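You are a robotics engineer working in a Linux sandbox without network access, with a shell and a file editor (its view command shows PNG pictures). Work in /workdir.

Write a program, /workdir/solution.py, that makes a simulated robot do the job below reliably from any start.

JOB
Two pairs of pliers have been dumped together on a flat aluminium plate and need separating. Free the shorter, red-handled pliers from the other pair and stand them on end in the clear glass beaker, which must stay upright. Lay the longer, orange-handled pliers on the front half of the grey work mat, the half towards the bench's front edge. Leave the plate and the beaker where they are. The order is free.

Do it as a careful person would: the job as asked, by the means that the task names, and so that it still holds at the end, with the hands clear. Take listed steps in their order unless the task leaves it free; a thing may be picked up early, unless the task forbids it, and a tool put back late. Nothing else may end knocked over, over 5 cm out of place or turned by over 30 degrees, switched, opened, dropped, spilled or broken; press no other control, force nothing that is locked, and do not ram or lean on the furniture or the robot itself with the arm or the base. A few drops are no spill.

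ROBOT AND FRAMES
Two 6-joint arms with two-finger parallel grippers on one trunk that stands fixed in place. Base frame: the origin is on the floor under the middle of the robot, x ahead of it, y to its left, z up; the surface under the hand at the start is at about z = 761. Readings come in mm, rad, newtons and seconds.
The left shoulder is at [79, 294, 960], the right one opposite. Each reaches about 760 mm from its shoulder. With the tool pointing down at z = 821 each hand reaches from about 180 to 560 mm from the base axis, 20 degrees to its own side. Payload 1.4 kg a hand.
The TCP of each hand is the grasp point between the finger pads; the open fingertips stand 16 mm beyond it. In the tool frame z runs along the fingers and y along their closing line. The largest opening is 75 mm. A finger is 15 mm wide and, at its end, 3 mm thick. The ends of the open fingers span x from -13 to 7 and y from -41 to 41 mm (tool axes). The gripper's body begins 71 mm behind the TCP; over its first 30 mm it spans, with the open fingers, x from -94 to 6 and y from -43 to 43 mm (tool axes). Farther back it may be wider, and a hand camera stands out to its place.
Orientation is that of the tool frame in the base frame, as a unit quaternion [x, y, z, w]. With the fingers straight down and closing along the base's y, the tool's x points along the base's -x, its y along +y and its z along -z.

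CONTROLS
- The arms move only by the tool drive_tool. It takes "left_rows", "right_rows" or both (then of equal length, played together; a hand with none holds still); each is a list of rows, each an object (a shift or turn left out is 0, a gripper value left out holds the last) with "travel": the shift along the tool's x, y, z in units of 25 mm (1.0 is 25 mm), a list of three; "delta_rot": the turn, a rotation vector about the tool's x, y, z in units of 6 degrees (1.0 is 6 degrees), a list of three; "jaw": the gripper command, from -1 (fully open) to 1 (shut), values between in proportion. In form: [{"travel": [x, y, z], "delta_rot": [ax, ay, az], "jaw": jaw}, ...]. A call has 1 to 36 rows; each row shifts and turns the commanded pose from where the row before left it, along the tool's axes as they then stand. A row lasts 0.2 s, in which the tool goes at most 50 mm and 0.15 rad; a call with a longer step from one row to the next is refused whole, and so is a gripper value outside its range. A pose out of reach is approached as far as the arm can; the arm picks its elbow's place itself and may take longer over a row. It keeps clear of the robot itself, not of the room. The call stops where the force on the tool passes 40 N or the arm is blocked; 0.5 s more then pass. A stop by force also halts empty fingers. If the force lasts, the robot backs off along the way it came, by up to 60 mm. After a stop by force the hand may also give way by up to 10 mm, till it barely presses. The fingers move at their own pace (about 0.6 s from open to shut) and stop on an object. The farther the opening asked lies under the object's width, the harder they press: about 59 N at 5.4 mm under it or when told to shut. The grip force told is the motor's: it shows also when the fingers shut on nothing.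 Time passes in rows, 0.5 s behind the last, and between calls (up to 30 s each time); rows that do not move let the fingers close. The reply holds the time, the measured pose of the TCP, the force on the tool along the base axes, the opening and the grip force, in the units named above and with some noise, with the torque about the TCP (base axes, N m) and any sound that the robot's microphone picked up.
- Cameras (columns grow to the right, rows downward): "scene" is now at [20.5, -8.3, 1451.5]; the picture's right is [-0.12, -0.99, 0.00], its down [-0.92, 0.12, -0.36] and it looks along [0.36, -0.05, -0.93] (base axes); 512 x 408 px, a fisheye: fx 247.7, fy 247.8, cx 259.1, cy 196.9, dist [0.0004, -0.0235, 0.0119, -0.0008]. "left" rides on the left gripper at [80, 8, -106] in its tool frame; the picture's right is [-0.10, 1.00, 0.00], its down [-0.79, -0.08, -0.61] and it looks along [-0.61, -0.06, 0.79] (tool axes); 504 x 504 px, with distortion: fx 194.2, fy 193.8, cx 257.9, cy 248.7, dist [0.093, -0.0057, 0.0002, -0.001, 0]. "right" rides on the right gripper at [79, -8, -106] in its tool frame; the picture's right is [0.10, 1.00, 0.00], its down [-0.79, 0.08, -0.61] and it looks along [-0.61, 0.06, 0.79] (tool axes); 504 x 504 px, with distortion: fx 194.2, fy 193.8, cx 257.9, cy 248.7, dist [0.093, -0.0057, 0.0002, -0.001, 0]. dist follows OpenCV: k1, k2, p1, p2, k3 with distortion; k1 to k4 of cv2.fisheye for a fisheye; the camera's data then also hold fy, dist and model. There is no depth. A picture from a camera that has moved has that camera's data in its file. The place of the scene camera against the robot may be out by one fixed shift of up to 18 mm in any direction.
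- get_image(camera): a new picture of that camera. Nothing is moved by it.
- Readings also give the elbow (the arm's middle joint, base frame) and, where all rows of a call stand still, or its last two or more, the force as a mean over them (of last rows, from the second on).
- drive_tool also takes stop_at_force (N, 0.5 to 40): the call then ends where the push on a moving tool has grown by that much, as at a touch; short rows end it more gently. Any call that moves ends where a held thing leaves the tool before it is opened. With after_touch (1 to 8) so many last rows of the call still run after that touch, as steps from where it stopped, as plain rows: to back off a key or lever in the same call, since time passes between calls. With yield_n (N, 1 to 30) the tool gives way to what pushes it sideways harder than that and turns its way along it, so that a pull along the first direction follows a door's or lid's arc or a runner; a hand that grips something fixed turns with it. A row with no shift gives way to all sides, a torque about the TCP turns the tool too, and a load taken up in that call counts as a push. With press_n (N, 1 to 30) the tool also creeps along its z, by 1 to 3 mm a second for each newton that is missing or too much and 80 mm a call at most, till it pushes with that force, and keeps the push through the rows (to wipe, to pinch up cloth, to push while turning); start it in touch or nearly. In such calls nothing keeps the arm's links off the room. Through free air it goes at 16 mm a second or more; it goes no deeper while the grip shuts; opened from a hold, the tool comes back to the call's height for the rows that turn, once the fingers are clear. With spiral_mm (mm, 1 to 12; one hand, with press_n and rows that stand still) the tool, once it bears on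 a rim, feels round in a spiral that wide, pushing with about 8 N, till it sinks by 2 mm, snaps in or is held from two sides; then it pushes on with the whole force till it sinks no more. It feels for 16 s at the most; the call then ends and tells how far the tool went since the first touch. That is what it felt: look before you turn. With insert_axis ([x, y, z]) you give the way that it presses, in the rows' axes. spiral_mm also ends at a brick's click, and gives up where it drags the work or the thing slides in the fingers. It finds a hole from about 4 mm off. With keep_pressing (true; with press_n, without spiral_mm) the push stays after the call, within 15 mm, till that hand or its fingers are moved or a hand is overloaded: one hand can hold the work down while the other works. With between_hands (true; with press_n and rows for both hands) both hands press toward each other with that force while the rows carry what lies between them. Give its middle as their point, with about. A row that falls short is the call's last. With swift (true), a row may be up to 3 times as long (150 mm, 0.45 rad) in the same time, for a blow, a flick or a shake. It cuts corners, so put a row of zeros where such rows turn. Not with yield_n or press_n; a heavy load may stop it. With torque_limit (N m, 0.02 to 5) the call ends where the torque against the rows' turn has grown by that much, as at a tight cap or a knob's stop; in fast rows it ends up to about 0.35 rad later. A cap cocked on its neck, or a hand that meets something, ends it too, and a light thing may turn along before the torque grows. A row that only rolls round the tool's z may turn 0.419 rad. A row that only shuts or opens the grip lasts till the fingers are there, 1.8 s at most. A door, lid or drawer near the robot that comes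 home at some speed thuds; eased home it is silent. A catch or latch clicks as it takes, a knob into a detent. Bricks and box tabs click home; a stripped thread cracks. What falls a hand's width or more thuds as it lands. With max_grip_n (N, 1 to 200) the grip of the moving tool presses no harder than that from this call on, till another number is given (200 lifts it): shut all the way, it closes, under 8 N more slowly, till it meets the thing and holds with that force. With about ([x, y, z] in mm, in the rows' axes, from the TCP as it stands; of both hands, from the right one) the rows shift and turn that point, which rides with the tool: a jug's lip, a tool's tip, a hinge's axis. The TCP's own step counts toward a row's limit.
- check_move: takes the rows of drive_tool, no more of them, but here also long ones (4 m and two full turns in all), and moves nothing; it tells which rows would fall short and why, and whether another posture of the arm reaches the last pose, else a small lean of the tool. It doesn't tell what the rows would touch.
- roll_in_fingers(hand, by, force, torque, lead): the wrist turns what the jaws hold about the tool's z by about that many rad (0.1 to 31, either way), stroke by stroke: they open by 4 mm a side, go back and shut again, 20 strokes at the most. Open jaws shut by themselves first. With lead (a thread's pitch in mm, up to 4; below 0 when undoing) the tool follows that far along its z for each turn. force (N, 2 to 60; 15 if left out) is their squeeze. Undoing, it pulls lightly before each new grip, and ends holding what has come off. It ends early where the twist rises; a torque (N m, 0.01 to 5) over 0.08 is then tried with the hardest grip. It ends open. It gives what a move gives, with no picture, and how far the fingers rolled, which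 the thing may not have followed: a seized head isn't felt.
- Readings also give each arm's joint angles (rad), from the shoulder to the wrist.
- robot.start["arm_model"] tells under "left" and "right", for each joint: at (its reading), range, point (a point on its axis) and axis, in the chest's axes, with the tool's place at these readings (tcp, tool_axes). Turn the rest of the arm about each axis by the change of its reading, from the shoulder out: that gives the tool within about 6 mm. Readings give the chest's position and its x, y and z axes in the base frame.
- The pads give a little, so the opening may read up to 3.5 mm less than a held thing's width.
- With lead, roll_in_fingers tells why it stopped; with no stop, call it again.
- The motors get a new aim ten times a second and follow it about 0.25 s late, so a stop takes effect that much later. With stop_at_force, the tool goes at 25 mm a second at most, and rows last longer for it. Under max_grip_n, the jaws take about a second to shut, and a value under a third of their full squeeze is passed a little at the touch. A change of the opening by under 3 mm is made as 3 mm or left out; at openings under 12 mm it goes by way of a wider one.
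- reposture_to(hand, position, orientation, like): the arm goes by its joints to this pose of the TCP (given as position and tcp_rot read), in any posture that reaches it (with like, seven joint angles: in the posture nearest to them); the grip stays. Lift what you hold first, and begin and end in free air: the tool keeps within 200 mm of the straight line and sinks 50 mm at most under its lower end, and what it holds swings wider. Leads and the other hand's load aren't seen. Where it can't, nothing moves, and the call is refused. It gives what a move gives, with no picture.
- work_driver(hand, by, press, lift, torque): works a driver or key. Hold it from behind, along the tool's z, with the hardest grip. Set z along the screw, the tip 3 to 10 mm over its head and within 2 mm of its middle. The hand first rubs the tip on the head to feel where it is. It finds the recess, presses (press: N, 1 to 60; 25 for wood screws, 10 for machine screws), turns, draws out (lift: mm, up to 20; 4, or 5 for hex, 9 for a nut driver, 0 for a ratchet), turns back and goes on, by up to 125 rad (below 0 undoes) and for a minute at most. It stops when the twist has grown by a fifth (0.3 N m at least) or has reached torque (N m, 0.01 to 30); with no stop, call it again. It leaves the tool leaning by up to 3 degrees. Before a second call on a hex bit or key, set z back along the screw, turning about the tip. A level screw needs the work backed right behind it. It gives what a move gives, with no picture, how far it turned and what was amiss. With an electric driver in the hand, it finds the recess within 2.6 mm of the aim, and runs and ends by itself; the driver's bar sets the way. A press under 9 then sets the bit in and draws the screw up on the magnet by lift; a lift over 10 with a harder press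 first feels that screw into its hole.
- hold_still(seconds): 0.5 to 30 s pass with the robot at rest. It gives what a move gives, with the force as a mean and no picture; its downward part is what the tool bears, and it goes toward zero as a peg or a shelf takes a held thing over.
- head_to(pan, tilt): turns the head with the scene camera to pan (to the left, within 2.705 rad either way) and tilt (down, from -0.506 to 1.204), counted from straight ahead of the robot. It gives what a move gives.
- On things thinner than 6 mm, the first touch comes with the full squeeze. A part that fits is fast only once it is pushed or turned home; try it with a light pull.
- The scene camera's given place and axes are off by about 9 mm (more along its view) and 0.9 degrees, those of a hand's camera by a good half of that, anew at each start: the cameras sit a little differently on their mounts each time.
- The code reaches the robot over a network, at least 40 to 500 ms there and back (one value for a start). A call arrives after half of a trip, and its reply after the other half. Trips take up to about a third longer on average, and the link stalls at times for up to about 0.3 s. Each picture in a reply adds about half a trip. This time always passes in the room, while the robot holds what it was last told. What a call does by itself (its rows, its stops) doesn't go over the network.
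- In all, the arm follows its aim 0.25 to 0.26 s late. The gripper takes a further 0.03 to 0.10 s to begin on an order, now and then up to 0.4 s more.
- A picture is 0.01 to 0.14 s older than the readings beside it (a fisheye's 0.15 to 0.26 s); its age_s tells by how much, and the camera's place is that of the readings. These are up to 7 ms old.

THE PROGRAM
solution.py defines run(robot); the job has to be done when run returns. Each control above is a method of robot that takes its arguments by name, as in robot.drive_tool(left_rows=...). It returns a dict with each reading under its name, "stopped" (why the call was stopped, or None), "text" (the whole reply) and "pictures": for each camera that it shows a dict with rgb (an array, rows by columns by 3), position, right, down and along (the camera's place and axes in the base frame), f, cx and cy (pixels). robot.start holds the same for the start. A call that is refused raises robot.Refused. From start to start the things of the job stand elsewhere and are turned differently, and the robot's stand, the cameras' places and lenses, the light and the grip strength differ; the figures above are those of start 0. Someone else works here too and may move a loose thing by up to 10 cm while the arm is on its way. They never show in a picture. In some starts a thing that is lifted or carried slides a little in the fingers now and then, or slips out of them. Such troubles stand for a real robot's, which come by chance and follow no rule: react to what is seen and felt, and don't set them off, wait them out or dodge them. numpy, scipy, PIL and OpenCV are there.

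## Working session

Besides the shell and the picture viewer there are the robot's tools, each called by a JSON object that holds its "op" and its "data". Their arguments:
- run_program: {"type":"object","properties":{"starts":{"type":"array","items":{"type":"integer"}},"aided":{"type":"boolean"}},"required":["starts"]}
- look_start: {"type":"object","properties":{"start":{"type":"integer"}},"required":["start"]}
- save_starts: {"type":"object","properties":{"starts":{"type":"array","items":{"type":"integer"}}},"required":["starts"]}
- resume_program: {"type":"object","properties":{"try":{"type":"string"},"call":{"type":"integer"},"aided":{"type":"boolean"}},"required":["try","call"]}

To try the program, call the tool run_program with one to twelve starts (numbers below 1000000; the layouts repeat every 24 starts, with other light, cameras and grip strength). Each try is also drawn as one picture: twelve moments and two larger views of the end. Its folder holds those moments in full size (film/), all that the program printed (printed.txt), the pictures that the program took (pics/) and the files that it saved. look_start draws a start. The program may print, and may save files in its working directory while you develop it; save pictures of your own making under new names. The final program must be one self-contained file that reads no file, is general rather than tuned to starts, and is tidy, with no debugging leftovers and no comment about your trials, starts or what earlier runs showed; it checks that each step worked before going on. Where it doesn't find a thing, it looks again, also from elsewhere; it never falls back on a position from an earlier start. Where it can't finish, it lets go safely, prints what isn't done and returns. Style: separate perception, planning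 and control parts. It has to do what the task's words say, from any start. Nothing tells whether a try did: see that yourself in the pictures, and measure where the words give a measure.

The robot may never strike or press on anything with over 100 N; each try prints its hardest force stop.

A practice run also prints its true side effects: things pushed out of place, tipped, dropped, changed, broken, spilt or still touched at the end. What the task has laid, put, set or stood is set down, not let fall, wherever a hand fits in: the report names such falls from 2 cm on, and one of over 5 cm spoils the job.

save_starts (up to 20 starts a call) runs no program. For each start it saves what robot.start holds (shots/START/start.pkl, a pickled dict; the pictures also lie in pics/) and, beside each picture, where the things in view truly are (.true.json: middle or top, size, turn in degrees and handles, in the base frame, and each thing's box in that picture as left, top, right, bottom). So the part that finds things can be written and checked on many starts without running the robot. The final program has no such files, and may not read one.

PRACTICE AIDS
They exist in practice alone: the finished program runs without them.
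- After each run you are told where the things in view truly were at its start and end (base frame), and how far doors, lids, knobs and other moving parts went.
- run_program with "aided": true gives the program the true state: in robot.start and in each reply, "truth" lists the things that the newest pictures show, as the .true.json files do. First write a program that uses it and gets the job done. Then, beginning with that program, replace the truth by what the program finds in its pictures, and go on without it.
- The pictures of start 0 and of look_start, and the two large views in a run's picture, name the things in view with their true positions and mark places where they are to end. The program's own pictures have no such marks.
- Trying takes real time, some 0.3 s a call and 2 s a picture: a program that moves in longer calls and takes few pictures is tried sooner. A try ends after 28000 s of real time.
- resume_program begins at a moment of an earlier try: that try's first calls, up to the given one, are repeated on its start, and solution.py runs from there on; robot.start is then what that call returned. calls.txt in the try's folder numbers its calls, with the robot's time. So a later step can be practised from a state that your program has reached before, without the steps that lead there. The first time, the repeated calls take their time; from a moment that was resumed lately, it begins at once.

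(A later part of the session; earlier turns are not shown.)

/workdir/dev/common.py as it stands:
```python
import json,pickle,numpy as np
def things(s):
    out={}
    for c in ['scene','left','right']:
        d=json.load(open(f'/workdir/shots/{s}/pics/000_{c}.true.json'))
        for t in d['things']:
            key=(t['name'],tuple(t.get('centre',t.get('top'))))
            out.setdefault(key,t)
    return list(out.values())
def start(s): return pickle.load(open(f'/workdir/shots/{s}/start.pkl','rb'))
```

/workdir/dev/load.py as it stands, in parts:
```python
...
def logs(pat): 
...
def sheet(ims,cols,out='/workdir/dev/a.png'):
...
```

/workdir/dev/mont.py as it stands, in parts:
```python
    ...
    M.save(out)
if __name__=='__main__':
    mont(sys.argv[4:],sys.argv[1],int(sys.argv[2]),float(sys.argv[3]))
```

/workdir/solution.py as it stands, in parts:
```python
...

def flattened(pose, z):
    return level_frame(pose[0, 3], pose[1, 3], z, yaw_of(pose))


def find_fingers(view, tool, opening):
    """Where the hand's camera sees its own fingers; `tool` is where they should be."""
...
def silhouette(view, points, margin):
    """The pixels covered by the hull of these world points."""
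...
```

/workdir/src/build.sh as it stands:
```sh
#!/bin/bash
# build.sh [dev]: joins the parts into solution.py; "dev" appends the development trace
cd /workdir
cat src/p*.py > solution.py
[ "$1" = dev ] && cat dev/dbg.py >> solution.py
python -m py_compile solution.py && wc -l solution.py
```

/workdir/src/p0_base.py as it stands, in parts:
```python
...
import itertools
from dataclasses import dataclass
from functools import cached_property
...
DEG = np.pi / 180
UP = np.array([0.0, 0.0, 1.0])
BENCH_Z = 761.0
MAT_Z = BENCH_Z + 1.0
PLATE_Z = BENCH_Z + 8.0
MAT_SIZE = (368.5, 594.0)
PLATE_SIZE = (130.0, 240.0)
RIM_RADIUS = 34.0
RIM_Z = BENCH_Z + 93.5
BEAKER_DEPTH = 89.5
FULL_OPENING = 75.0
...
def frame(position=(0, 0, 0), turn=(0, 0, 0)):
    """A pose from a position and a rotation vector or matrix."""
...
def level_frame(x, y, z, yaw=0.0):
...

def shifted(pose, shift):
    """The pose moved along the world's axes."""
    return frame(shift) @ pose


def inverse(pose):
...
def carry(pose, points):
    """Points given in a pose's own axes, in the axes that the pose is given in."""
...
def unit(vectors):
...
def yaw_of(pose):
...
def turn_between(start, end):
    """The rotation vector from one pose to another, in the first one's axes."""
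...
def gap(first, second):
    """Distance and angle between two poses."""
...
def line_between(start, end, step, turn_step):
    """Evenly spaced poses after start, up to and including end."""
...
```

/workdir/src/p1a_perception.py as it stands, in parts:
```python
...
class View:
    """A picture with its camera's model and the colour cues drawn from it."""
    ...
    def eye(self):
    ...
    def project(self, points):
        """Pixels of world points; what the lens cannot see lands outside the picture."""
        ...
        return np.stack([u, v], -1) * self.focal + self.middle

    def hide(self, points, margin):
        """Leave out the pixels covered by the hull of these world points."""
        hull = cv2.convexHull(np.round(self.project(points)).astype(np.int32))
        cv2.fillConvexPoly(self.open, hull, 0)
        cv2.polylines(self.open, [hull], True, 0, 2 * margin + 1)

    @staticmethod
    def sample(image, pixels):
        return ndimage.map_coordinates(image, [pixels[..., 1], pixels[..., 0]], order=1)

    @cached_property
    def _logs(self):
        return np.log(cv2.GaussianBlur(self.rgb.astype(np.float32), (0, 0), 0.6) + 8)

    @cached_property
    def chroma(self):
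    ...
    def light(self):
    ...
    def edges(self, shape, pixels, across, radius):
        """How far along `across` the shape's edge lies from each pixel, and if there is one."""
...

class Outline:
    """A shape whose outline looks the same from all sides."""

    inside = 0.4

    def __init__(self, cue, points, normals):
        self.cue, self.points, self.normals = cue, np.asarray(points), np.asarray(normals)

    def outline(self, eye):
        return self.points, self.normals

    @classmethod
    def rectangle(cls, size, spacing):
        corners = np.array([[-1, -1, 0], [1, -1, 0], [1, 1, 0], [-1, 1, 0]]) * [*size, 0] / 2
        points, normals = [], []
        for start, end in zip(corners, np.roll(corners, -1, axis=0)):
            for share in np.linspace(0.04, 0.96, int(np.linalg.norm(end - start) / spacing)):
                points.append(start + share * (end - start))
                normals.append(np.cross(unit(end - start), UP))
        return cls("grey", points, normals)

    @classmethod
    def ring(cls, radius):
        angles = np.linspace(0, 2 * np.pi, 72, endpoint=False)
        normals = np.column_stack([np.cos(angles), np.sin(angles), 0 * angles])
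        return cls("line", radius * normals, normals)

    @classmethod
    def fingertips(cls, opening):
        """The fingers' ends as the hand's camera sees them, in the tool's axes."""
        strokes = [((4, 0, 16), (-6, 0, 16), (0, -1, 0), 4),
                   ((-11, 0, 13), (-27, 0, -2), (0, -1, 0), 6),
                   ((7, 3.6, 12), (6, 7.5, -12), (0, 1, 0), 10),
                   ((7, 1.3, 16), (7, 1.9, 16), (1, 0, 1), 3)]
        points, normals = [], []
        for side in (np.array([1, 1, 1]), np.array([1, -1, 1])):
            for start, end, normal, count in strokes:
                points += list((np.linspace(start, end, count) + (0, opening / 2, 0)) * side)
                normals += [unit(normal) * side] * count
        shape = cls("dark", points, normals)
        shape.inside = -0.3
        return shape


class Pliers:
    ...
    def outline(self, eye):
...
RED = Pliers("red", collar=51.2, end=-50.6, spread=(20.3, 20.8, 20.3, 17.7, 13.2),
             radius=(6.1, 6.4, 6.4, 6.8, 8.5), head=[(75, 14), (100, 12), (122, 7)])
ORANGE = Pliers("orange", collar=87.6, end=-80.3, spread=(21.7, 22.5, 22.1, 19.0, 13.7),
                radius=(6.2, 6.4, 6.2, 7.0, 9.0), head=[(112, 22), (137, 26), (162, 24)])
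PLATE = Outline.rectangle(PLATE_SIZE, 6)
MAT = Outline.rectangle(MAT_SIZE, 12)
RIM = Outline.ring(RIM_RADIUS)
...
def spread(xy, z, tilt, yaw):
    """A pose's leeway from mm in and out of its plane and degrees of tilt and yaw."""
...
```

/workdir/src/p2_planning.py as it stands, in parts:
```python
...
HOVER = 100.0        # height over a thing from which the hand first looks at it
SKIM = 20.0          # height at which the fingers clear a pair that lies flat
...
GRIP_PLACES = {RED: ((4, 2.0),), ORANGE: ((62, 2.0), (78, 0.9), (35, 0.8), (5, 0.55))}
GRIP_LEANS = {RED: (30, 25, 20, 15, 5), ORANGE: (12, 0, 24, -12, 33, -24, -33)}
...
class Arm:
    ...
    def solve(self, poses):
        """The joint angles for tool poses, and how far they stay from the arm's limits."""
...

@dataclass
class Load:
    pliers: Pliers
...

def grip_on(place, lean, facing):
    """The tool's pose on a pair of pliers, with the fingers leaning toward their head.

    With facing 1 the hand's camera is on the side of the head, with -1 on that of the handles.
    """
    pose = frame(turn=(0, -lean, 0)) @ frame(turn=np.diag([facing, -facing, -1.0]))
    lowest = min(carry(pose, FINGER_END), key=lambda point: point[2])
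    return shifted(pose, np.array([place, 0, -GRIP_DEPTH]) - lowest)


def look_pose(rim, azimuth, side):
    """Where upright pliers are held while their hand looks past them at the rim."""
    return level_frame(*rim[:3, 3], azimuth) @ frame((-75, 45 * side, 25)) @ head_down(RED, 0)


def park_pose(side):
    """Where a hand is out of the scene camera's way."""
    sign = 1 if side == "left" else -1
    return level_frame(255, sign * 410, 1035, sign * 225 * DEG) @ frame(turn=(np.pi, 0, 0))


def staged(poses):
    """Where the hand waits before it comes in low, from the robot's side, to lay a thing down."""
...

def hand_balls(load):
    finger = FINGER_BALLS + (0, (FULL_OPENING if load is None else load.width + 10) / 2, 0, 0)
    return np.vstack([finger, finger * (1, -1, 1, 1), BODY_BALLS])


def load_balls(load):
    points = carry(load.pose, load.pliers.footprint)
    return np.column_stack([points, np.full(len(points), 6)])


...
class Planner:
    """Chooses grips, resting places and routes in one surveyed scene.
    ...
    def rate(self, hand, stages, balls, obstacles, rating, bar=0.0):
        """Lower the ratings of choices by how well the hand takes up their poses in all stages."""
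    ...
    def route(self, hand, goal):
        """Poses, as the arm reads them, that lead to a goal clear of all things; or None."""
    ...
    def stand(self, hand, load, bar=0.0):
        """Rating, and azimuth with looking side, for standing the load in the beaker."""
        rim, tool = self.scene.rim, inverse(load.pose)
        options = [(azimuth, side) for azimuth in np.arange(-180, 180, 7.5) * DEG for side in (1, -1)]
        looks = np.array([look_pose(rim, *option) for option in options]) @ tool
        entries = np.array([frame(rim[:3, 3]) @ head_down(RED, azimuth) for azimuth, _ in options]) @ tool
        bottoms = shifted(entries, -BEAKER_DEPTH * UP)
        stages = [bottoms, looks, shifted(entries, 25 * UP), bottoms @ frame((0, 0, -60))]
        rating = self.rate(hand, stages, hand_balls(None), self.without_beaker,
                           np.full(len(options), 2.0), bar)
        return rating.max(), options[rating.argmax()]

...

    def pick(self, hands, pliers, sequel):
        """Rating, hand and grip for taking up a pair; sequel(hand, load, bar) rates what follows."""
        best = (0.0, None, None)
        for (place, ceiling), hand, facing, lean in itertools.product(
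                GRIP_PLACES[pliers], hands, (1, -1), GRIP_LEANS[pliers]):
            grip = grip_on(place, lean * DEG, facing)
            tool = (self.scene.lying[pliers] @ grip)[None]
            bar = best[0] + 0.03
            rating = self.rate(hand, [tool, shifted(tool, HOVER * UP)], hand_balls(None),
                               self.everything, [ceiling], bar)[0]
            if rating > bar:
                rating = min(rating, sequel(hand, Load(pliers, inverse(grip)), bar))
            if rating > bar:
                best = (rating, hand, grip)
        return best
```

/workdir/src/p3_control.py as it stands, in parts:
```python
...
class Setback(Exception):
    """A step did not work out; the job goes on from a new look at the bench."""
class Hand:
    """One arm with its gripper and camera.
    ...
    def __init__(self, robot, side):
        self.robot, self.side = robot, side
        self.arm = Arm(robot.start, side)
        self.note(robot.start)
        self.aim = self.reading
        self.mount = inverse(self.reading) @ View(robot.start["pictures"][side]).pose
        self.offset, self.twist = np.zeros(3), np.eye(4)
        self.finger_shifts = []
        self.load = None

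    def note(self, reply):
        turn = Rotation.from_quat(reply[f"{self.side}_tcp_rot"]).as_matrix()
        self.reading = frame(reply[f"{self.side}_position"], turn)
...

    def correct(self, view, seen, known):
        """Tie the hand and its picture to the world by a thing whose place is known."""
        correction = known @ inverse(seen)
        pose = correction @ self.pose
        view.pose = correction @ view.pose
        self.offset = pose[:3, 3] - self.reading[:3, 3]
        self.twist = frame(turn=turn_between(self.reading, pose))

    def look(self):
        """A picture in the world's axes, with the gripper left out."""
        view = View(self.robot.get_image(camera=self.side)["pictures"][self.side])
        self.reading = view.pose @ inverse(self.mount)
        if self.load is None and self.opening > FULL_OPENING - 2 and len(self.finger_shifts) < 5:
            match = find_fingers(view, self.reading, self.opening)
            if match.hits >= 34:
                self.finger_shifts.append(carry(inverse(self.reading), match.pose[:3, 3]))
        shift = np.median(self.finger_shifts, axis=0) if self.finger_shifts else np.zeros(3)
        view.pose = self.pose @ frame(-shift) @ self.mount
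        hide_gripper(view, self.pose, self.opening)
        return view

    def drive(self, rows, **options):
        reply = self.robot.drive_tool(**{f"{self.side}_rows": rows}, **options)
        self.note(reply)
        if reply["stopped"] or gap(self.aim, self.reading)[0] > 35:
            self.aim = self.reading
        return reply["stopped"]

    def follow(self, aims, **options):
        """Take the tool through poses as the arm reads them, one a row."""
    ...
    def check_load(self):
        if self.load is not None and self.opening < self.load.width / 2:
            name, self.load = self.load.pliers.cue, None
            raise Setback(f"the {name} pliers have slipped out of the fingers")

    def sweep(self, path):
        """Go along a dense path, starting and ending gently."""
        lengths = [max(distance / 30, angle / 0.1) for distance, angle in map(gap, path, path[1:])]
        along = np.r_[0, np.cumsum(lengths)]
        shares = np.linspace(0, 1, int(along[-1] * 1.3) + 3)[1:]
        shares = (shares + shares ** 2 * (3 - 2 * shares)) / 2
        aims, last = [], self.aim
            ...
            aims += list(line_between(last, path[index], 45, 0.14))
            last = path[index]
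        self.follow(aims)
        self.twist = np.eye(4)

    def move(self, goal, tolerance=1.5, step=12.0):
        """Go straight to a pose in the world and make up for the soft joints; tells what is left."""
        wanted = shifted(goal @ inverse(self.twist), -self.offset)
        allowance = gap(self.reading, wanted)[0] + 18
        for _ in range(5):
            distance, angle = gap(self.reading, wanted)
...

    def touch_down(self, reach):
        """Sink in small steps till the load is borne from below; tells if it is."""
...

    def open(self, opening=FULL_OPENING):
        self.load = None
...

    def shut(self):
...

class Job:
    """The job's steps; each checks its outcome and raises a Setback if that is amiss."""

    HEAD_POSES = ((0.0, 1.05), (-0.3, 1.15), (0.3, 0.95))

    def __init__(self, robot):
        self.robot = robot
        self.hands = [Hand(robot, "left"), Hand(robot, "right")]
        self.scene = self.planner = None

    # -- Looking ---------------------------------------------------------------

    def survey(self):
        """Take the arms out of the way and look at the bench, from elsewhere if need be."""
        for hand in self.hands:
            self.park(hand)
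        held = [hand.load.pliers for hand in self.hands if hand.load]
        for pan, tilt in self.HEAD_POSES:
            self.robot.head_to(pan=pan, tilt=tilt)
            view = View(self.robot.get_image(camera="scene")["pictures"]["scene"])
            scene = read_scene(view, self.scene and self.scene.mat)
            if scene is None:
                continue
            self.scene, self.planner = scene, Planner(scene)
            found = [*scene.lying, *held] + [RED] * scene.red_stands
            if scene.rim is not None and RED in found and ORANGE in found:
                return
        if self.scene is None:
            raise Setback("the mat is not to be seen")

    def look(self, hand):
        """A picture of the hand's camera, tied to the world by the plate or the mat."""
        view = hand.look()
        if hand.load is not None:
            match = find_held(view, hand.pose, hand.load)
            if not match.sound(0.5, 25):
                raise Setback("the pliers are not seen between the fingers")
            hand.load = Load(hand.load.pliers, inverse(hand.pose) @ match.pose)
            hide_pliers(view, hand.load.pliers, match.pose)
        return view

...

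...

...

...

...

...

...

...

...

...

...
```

```bash
cd /workdir; head -42 runs/008_start0/printed.txt; ls runs/008_start0; wc -l src/*.py
```

```text
  8.4 #3 scene plate [313.3  89.9] rim [ 340.9 -180.5] stands False {'red': [329.0, 132.0, 777.0, -92.0], 'orange': [316.0, 131.0, 776.0, -91.0]}
  8.4 PICK red 1.05 ('left', 6, 1, 30)
 16.4   #4 tie d [-2.2 17.1 -3.3] offset [-2.2 17.1 -3.3] twist [-4.8 -1.  -1.3]
 16.4   #4 sight [322.7 129.9 787.9] [-92.6  -1.6   4.2] tool in it [-12.2  11.4 101.7]
 21.7   move to [321.4 124.  842.4] left [-0.8 -0.1 -0.9] 0.3deg lag [-2.3  1.3 -4.7]
 21.7   #5 tie d [ 0.2 -0.4 -3.7] offset [-2.  16.7 -7. ] twist [-5.  -1.9 -1.3]
 21.7   #5 sight [323. 129. 790.] [-92.7  -1.3   7.4] tool in it [ 6.6  3.8 47.1]
 24.5   move to [320.8 123.1 820.4] left [-1.6  0.7 -0.8] 0.3deg lag [ 1.2 -0.1  2.3]
 24.5   #6 tie d [ 0.1  0.  -1.7] offset [-1.9 16.7 -8.7] twist [-4.8 -1.5 -1.3]
 24.5   #6 sight [322.5 130.  789.8] [-92.7  -2.4   9.8] tool in it [ 7.   1.4 27.4]
 28.4   move to [319.8 124.3 804.2] left [-0.7  0.  -0. ] 0.4deg lag [ 1.3 -3.2  6.4]
 28.4   #7 tie d [0.6 0.2 0.7] offset [-1.3 16.9 -7.9] twist [-4.8 -1.5 -1.4]
 28.4   #7 sight [322.7 130.1 790. ] [-93.   -2.8   9.9] tool in it [ 6.1 -0.6 14. ]
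 28.4   move to [320.  124.5 804.4] left [-0.5  0.3 -0.4] 0.4deg lag [ 0.9 -2.9  5.5]
 35.0   shut 52.6 fingers 4 [ 4.8 -1.  -4. ]
 38.5   #8 held 57 65 change [-0.8  0.7 -2.7] [-3.2 -3.2  0.4] grip at [ 7.8 -0.1 16.3]
 38.5   #8 tie d [-1.   1.7 -3.5] offset [ -2.2  18.6 -11.4] twist [-4.9 -1.2 -1.5]
 38.5 STAND [1.08, [-1.7, 1.0]]
 48.9   #9 held 56 64 change [-0.4 -0.4  2.1] [1.  5.8 1.6] grip at [ 6.7  0.5 15. ]
 48.9   #9 rim 23 38 [ -0.4 -26.5   2.2] [ 0.  -0.9 -2.1]
 48.9   #9 tie d [ 2.4 21.7  1.1] offset [  0.2  40.3 -10.3] twist [ 0.4  2.  -1. ]
 56.1   move to [ 342.3 -165.5  991.8] left [-0.2 -0.8 -2.7] 0.4deg lag [  2.4   4.5 -21.6]
 56.1   #10 held 55 64 change [ 0.5 -0.2  0.3] [0.2 0.8 0.3] grip at [ 6.   0.8 14.8]
 56.1   #10 rim 33 39 [ 1.9  5.4 16.3] [ 0.  -3.9 -1.4]
 56.1   #10 tie d [  6.2  -8.3 -16.3] offset [  6.4  32.  -26.6] twist [ 2.5  3.  -4.5]
 58.8   move to [ 342.1 -165.8  955.5] left [-0.8  0.2 -1.7] 0.3deg lag [ -0.1   5.8 -25.1]
 58.8   #11 held 56 64 change [-0.5 -0.   0.9] [-0.1  0.   0. ] grip at [ 6.5  0.8 13.9]
 58.8   #11 rim 51 55 [1.4 2.9 1.3] [-0.   1.9 -2.7]
 58.8   #11 tie d [-4.7 -7.5 -1. ] offset [  1.7  24.5 -27.6] twist [ 1.6  5.9 -3.1]
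 63.6   move to [ 341.9 -166.6  925. ] left [0.3 0.  2.1] 0.1deg lag [ -1.9   7.5 -13. ]
 63.6   #12 held 57 64 change [-0.  -0.  -1.3] [ 0.1 -2.2 -0.7] grip at [ 7.1  0.6 14.9]
 63.6   #12 rim 37 43 [ 1.7  1.8 -1.5] [0.  0.3 0.1]
 63.6   #12 tie d [-2.1 -1.7  1.5] offset [ -0.4  22.8 -26.1] twist [ 1.5  5.8 -2.8]
 66.4   move to [ 342.2 -165.6  899.4] left [ 0.1 -0.4 -0.3] 0.1deg lag [-0.4  4.  -7.6]
 66.4   #13 held 55 64 change [-0.1  0.   1.2] [ 0.   1.3 -0.1] grip at [ 6.9  0.6 13.9]
 66.4   #13 rim 24 36 [ -0.7  -3.8 -14.7] [-0.1  1.2 -4.9]
 66.4   #13 tie d [-0.6 -1.4 16. ] offset [ -1.   21.4 -10.1] twist [ 1.1 10.8 -2.2]
 68.0   move to [ 342.1 -166.6  895.6] left [ 0.3  0.5 -1.1] 0.2deg lag [-1.5  3.8 -8.3]
 72.0   touch True lowest z 776.4 ypr [ -84.6   88.3 -166.4]
 72.0   #14 held 49 64 change [ 1.1 -0.  -1.2] [ 0.1  0.9 -0.6] grip at [ 5.6  0.4 15.2]
 72.0   #14 rim 18 30 [-2.8 -3.6  0.1] [-0.   1.1 -3.7]
 77.5   move to [ 349.  -118.8  924.1] left [0.1 0.6 1.7] 0.1deg lag [ 2.2 -1.6 -2.7]
calls.txt
film
film.png
pics
printed.txt
solution.py
trace.pkl
   97 src/p0_base.py
  311 src/p1a_perception.py
  148 src/p1b_survey.py
   29 src/p1c_hand.py
  275 src/p2_planning.py
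  307 src/p3_control.py
 1167 total
```

View /workdir/runs/008_start0/film.png

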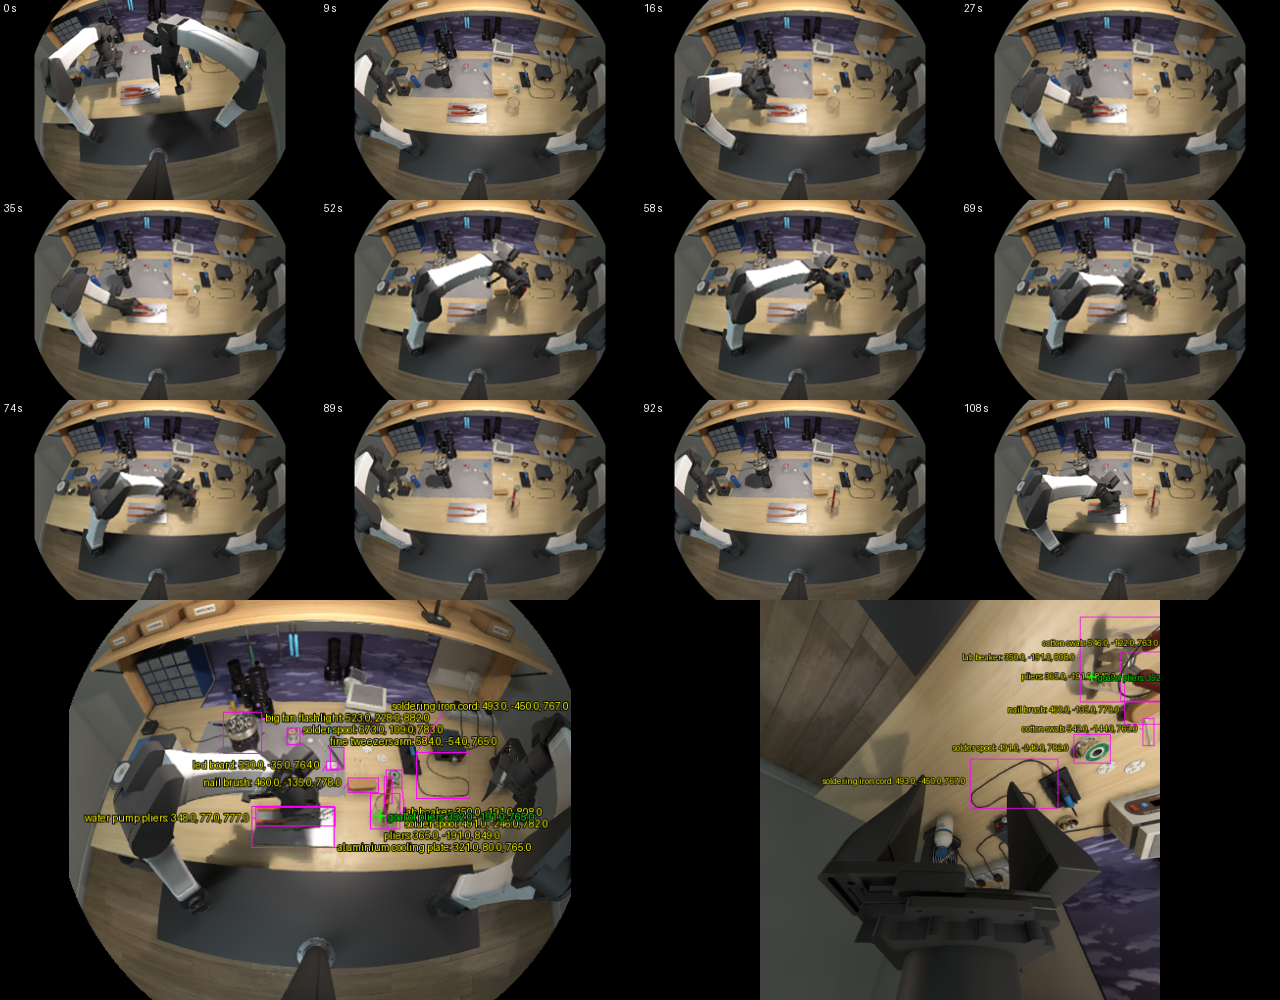

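```bash
cd /workdir/dev; cat > show.py <<'E'
# show.py RUN n1,n2,.. [cols] [zoom] [box]
from load import *
import sys
def trace(run): return pickle.load(open(glob.glob(f'/workdir/runs/{run}/trace.pkl')[0],'rb'))
SH={'red':RED,'orange':ORANGE,'line':RIM}
def overlay(L,n,zoom=1,box=None):
    E=[e for e in L if e['n']==n and 'pic' in e]; v=View(E[0]['pic']); o=np.array(box[:2] if box else (0,0))
    im=v.rgb if box is None else v.rgb[box[1]:box[3],box[0]:box[2]]; im=cv2.resize(im,None,fx=zoom,fy=zoom,interpolation=cv2.INTER_CUBIC if zoom>1 else cv2.INTER_AREA)
    for e in E:
        v.pose=e['pose']; it=[]
        if 'm' in e: it=[(SH[e['shape']],e['m'][0],(0,255,0))]
        if e['kind']=='look': it=[(Outline.fingertips(e['opening']),e['tool'],(0,255,255))]
        if e['kind']=='tie' and abs(e['known'][2,3]-PLATE_Z)<1: it=[(PLATE,e['known'],(255,0,255))]
        if e['kind']=='tie' and abs(e['known'][2,3]-MAT_Z)<1: it=[(MAT,[x for x in L if x['kind']=='scene' and x['scene']][0]['scene']['mat'],(255,0,255))]
        if e['kind']=='scene' and e['scene']:
            s=e['scene']; it=[(sh,p,(0,255,0)) for sh,p in[(MAT,s['mat']),(PLATE,s['plate']),(RIM,s['rim'])]+[(SH[k],p) for k,p in s['lying'].items()] if p is not None]
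        for sh,pose,col in it:
            for p in (v.project(carry(pose,sh.outline(carry(inverse(pose),v.eye))[0]))-o+.5)*zoom-.5: cv2.circle(im,tuple(int(a) for a in np.round(p)),1 if zoom>=.8 and e['kind']!='scene' else 0,col,-1)
    cv2.putText(im,str(n),(4,16),0,.6,(255,255,0),2); return im
if __name__=='__main__':
    a=sys.argv; L=trace(a[1])['log']; box=tuple(map(int,a[5].split(','))) if len(a)>5 else None
    sheet([overlay(L,int(n),float(a[4]) if len(a)>4 else 1,box) for n in a[2].split(',')],int(a[3]) if len(a)>3 else 4)
E
python show.py 008_start0 7,8,9,10,11,12,13,14,15,16,18,19 4 0.9 50,0,480,340
```

```text
(no output)
```

View /workdir/dev/a.png

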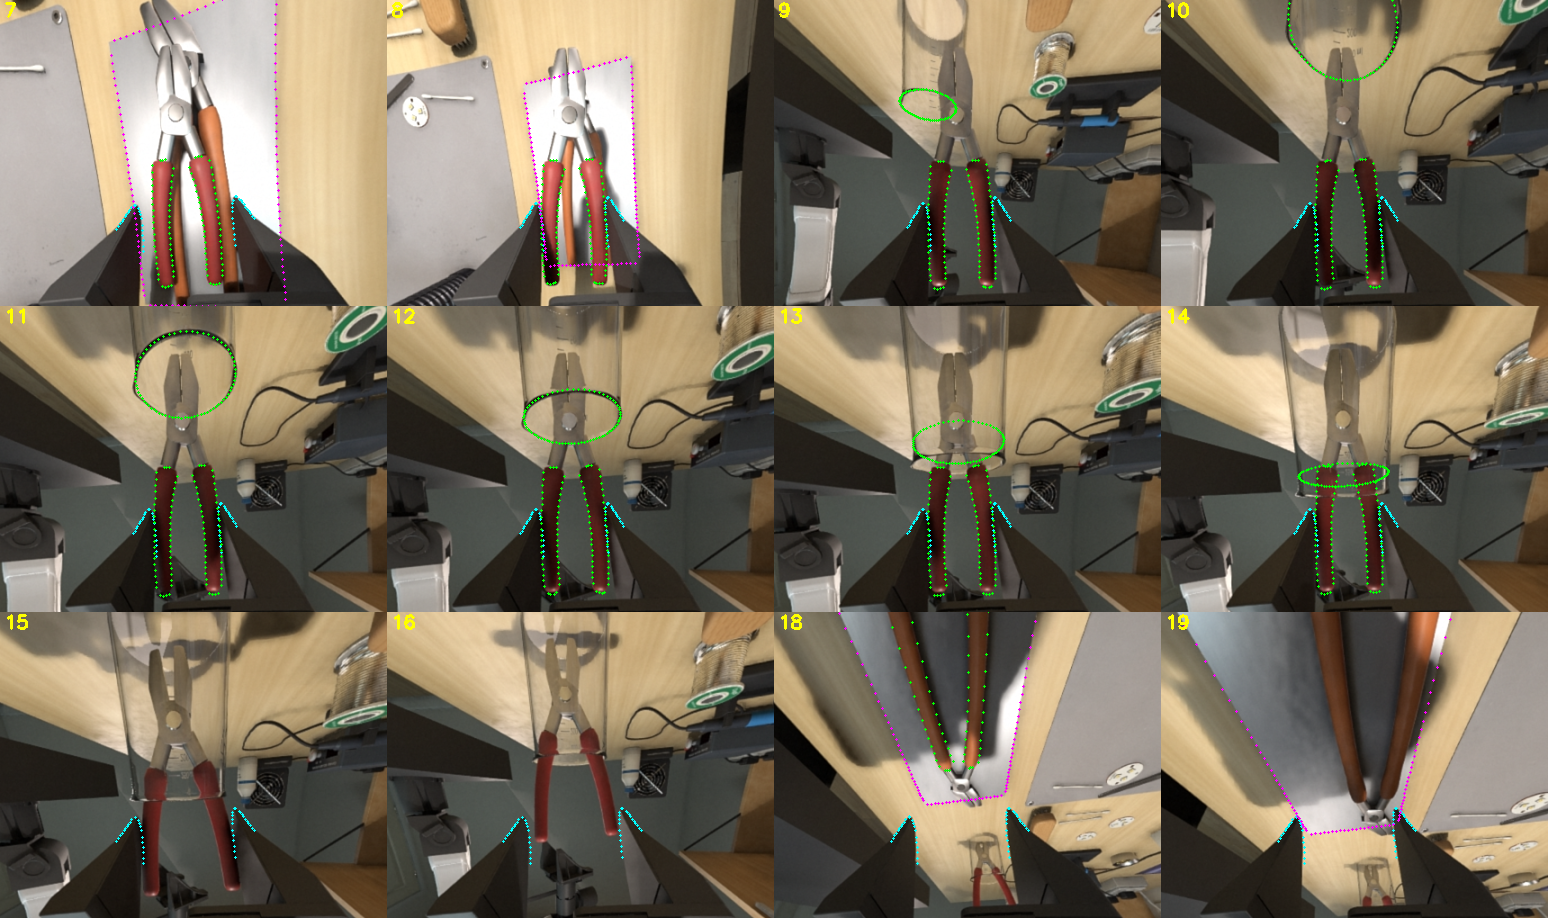

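```bash
cd /workdir/dev
cat > t10.py <<'E'
from show import *
L=trace('008_start0')['log']; ims=[]
def ortho(n,z):
    E=[e for e in L if e['n']==n and e['kind'] in('tie','scene')][-1]; v=View(E['pic']); v.pose=E['pose']
    pl=[x for x in L if x['kind']=='scene'][0]['scene']['plate']; O=pl@level_frame(0,40,z-PLATE_Z,-np.pi/2)
    y,x=np.meshgrid(np.arange(75,-60,-.4),np.arange(-100,180,.4),indexing='ij')
    px=v.project(carry(O,np.stack([x,y,0*x],-1))).astype(np.float32); im=cv2.remap(v.rgb,px[...,0],px[...,1],cv2.INTER_CUBIC)
    for p in ORANGE.footprint: cv2.circle(im,(int((p[0]+100)/.4),int((75-p[1])/.4)),2,(0,255,0),-1)
    for xx in range(-100,180,20): cv2.putText(im,str(xx),(int((xx+100)/.4),330),0,.4,(0,0,255),1)
    return im
sheet([ortho(8,778),ortho(17,778),ortho(18,778),ortho(19,778)],2)
E
python t10.py
```

```text
(no output)
```

View /workdir/dev/a.png

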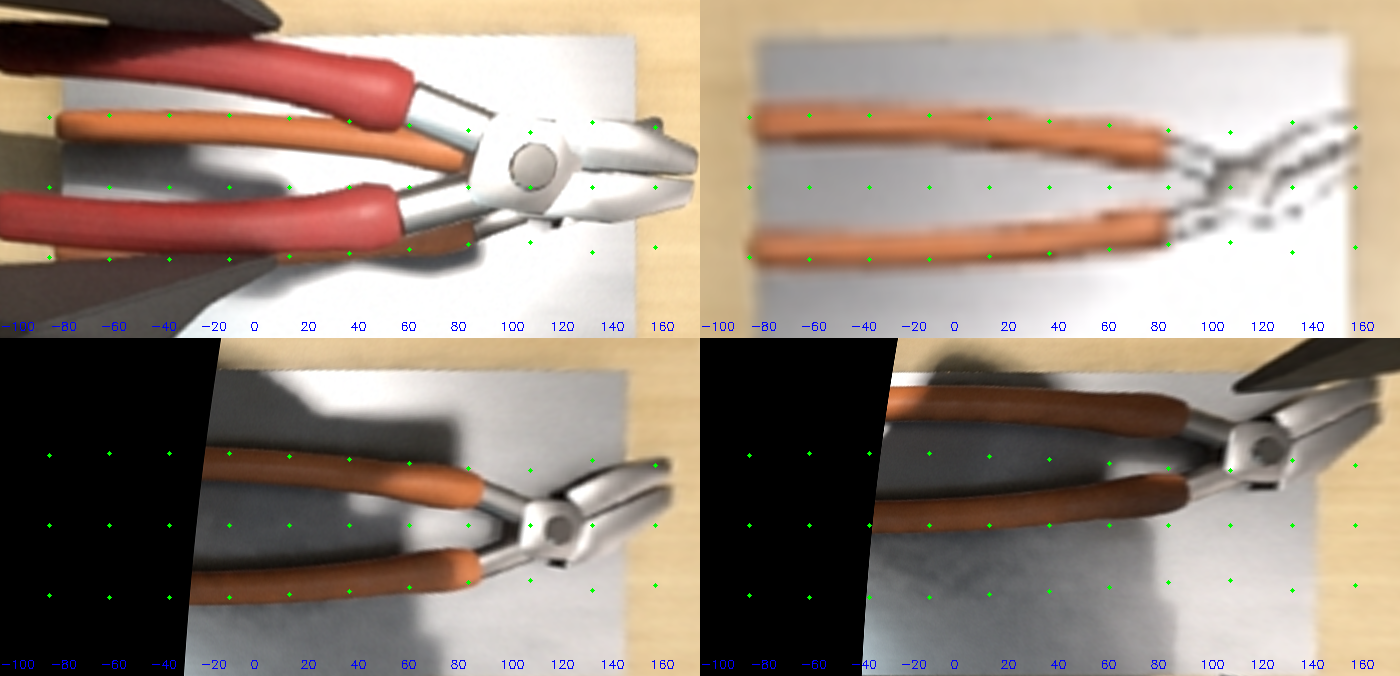

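```bash
cd /workdir; python - <<'E'
s=open('/workdir/src/p1a_perception.py').read()
# View.hide via silhouette
i=s.index('    def hide(self'); j=s.index('    @staticmethod\n    def sample')
s=s[:i]+'''    def silhouette(self, points, margin):
        """The pixels covered by the hull of these world points."""
        mask = np.zeros(self.open.shape, np.uint8)
        hull = cv2.convexHull(np.round(self.project(points)).astype(np.int32))
        cv2.fillConvexPoly(mask, hull, 1)
        cv2.polylines(mask, [hull], True, 1, 2 * margin + 1)
        return mask > 0

    def hide(self, points, margin):
        self.open[self.silhouette(points, margin)] = 0

'''+s[j:]
i=s.index('class Outline:')
s=s[:i]+'''class Outline:
    """A rigid shape, given by points on its edge, their outward normals and their tangents."""

    def __init__(self, cue, points, normals, tangents=None, inside=0.4):
        self.cue, self.inside = cue, inside
        self.points, self.normals = np.asarray(points, float), np.asarray(normals, float)
        self.tangents = np.cross(self.normals, UP) if tangents is None else unit(tangents)

    def outline(self, eye):
        return self.points, self.normals, self.tangents

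    def splayed(self, points, splay):
        return points

    def moved(self, pose):
        turn = pose[:3, :3].T
        return Outline(self.cue, carry(pose, self.points), self.normals @ turn, self.tangents @ turn)

    @classmethod
    def rectangle(cls, size, spacing):
        corners = np.array([[-1, -1, 0], [1, -1, 0], [1, 1, 0], [-1, 1, 0]]) * [*size, 0] / 2
        points, normals = [], []
        for start, end in zip(corners, np.roll(corners, -1, axis=0)):
            for share in np.linspace(0.04, 0.96, int(np.linalg.norm(end - start) / spacing)):
                points.append(start + share * (end - start))
                normals.append(np.cross(unit(end - start), UP))
        return cls("grey", points, normals)

    @classmethod
    def ring(cls, radius):
        angles = np.linspace(0, 2 * np.pi, 72, endpoint=False)
        normals = np.column_stack([np.cos(angles), np.sin(angles), 0 * angles])
        return cls("line", radius * normals, normals)

    @classmethod
    def fingertips(cls, opening):
        """The fingers' ends as the hand's camera sees them, in the tool's axes."""
        strokes = [((4, 0, 16), (-6, 0, 16), (0, -1, 0), 4),
                   ((-11, 0, 13), (-27, 0, -2), (0, -1, 0), 6),
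                   ((7, 3.6, 12), (6, 7.5, -12), (0, 1, 0), 10),
                   ((7, 1.3, 16), (7, 1.9, 16), (1, 0, 1), 3)]
        points, normals, tangents = [], [], []
        for side in (np.array([1, 1, 1]), np.array([1, -1, 1])):
            for start, end, normal, count in strokes:
                points += list((np.linspace(start, end, count) + (0, opening / 2, 0)) * side)
                normals += [unit(normal) * side] * count
                tangents += [np.subtract(end, start) * side] * count
        return cls("dark", points, normals, tangents, inside=-0.3)


class Pliers:
    """A kind of pliers, known by its two coloured handles.

    Its x runs toward the head, its z stands square on its flat side, and its origin
    lies midway between the handles. Each handle may be splayed outward about the pivot.
    """

    inside = 0.4
    HALF_THICKNESS = 7.0

    def __init__(self, cue, end, collar, pivot, spread, radius, head):
        self.cue, self.end, self.collar, self.pivot, self.head = cue, end, collar, pivot, head
        self.tip = head[-1][0]
        stations = np.linspace(end, collar, len(spread))
        self.spread = CubicSpline(stations, spread)
        self.radius = CubicSpline(stations, radius)

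    def width(self, x, splay=0.0):
        x = np.clip(x, self.end, self.collar)
        return 2 * float(self.spread(x) + self.radius(x) + (self.pivot - x) * np.tan(splay))

    def splayed(self, points, splay):
        x, y, z = (points - (self.pivot, 0, 0)).T
        angle = -splay * np.sign(y) * (x < 0)
        cos, sin = np.cos(angle), np.sin(angle)
        return np.column_stack([self.pivot + x * cos - y * sin, x * sin + y * cos, z])

    def outline(self, eye):
        x = np.linspace(self.end + 7, self.collar - 4, 20)
        points, normals = [], []
        for side in (1, -1):
            middles = np.column_stack([x, side * self.spread(x), 0 * x])
            along = np.column_stack([1 + 0 * x, side * self.spread(x, 1), 0 * x])
            across = unit(np.cross(along, middles - eye))
            axes = np.column_stack([self.radius(x), self.radius(x), self.HALF_THICKNESS + 0 * x])
            bulge = axes * unit(axes * across)
            points += [middles + bulge, middles - bulge]
            normals += [across, -across]

            cap = np.array([self.end + 5, side * self.spread(self.end), 0])
            sideways = unit(np.cross(cap - eye, (1, 0, 0)))
            back = unit(np.cross(cap - eye, sideways))
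            fan = unit([back + k * sideways for k in (-0.6, -0.2, 0.2, 0.6)])
            axes = np.array([5, self.radius(self.end), self.HALF_THICKNESS])
            points.append(cap + axes * unit(axes * fan))
            normals.append(fan)

            points.append([(self.collar, side * self.spread(self.collar) + y, 5) for y in (-2, 0, 2)])
            normals.append([(1, 0, 0)] * 3)
        points, normals = np.vstack(points), np.vstack(normals)
        return points, normals, unit(np.cross(normals, points - eye))

    @cached_property
    def footprint(self):
        """Points along the shut pair's outer edges and middle."""
        handles = [(x, self.width(x) / 2) for x in np.linspace(self.end, self.collar, 8)]
        return np.array([(x, side * half, 0) for x, half in handles + self.head for side in (-1, 0, 1)])


RED = Pliers("red", end=-50.6, collar=51.2, pivot=81.5, spread=(20.3, 20.8, 20.3, 17.7, 13.2),
             radius=(6.1, 6.4, 6.4, 6.8, 8.5), head=[(75, 14), (100, 12), (122, 7)])
ORANGE = Pliers("orange", end=-80.3, collar=87.6, pivot=117.0, spread=(21.7, 22.5, 22.1, 19.0, 13.7),
                radius=(6.2, 6.4, 6.2, 7.0, 9.0), head=[(112, 20), (137, 25), (162, 24)])
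PLATE = Outline.rectangle(PLATE_SIZE, 6)
MAT = Outline.rectangle(MAT_SIZE, 12)
RIM = Outline.ring(RIM_RADIUS)


@dataclass
class Placed:
    """A shape at a pose, and how well a picture bears that out."""

    shape: object
    pose: np.ndarray
    splay: float = 0.0
    hits: int = 0       # outline points that lie on an edge
    visible: int = 0    # outline points that the picture could show

    def sound(self, share, hits):
        return self.hits >= max(hits, share * self.visible)

    def at(self, pose):
        return replace(self, pose=pose)

    @property
    def footprint(self):
        return carry(self.pose, self.shape.splayed(self.shape.footprint, self.splay))


def best_of(matches):
    return max(matches, key=lambda match: match.hits)


def leeway(xy, z, tilt, yaw, splay=0.01):
    """How far a fit may stray: mm in and out of the shape's plane, then degrees."""
    return np.array([xy, xy, z, tilt * DEG, tilt * DEG, yaw * DEG, splay * DEG])


def search(view, guess, reach, turns, cell=2.0):
    """Slide and turn a shape in its own plane; the best place for each turn, best first."""
    shape = guess.shape
    points, normals, _ = shape.outline(1e4 * UP)
    points = shape.splayed(points, guess.splay)
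    if shape.cue == "line":
        taps, weights = [points, points - 7 * normals, points + 7 * normals], [1, -0.5, -0.5]
    else:
        taps, weights = [points - 4 * normals, points + 4 * normals], [1, -1]
    weights = np.repeat(weights, len(points)).astype(np.float32)
    taps = np.vstack(taps)

    border = int(np.linalg.norm(taps[:, :2], axis=1).max() / cell) + 2
    half = (np.broadcast_to(reach, 2) / cell).astype(int)
    x, y = np.meshgrid(*(np.arange(-h - border, h + border + 1) * cell for h in half), indexing="ij")
    pixels = view.project(carry(guess.pose, np.stack([x, y, 0 * x], -1)))
    neutral = 0.0 if shape.cue == "line" else 0.5
    plane = view.sample((np.clip(getattr(view, shape.cue), 0, 1) - neutral) * view.open, pixels)

    found = []
    for turn in turns:
        score = np.zeros(2 * half + 1, np.float32)
        cells = np.round(carry(level_frame(0, 0, 0, turn), taps)[:, :2] / cell).astype(int) + border
        for (i, j), weight in zip(cells, weights):
            score += weight * plane[i:i + score.shape[0], j:j + score.shape[1]]
        best = (np.unravel_index(score.argmax(), score.shape) - half) * cell
        found.append((score.max(), guess.at(guess.pose @ level_frame(*best, 0, turn))))
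    return [place for _, place in sorted(found, key=lambda entry: -entry[0])]


def fit(view, guess, stray, radii, start=None):
    """Adjust a shape's pose and splay till its outline lies on the picture's edges.

    `stray` is a leeway round the guess; each radius (pixels) is one round of looking for edges.
    """
    shape = guess.shape
    state = np.zeros(7)
    if start is not None:
        state[:6] = np.r_[carry(inverse(guess.pose), start[:3, 3]), turn_between(guess.pose, start)]
    stiffness = np.diag(1 / stray ** 2)
    nudges = np.diag([0.05] * 3 + [0.0005] * 4)

    def pose_at(values):
        return guess.pose @ frame(values[:3], values[3:6])

    def pixels_of(points, values):
        return view.project(carry(pose_at(values), shape.splayed(points, guess.splay + values[6])))

    for radius in radii:
        points, normals, tangents = shape.outline(carry(inverse(pose_at(state)), view.eye))
        pixels = pixels_of(points, state)
        across = unit(pixels_of(points + tangents, state) - pixels)[:, ::-1] * (1, -1)
        across *= np.sign((across * (pixels_of(points + normals, state) - pixels)).sum(1))[:, None]
        shift, found, visible = view.edges(shape, pixels, across, radius)
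        goals, across, points = (pixels + shift[:, None] * across)[found], across[found], points[found]

        def misses(values):
            return ((pixels_of(points, values) - goals) * across).sum(1)

        for _ in range(4):
            miss = misses(state)
            slope = np.column_stack([(misses(state + n) - miss) / n.sum() for n in nudges])
            weighted = slope.T / (1 + (miss / max(0.5, radius / 4)) ** 2)
            state = state - np.linalg.solve(weighted @ slope + stiffness,
                                            weighted @ miss + stiffness @ state)
    hits = int((np.abs(misses(state)) < 1.2).sum())
    return Placed(shape, pose_at(state), guess.splay + state[6], hits, int(visible.sum()))


def locate(view, guess, reach, turns, stray, radii, cell=2.0, tries=3):
    """Search for a shape round a guess, and refine the best places found."""
    places = search(view, guess, reach, np.asarray(turns) * DEG, cell)
    return best_of([fit(view, place, stray, radii) for place in places[:tries]])


'''
open('/workdir/src/p1a_perception.py','w').write(s)
s=open('/workdir/src/p0_base.py').read()
s=s.replace("import dataclass","import dataclass, replace")
s=s.replace('''def shifted(''','''def flattened(pose, z):
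    return level_frame(pose[0, 3], pose[1, 3], z, yaw_of(pose))


def shifted(''')
open('/workdir/src/p0_base.py','w').write(s)
E
cat > src/p1b_survey.py <<'E'
# -- The scene camera's picture -----------------------------------------------

@dataclass
class Scene:
    """What the scene camera shows; the plate and the beaker's rim are None if it does not."""

    mat: np.ndarray
    plate: np.ndarray
    rim: np.ndarray
    lying: dict
    red_stands: bool
    clutter: np.ndarray


def head_down(azimuth):
    """The red pliers on end, with their tip at the origin and their underside toward azimuth."""
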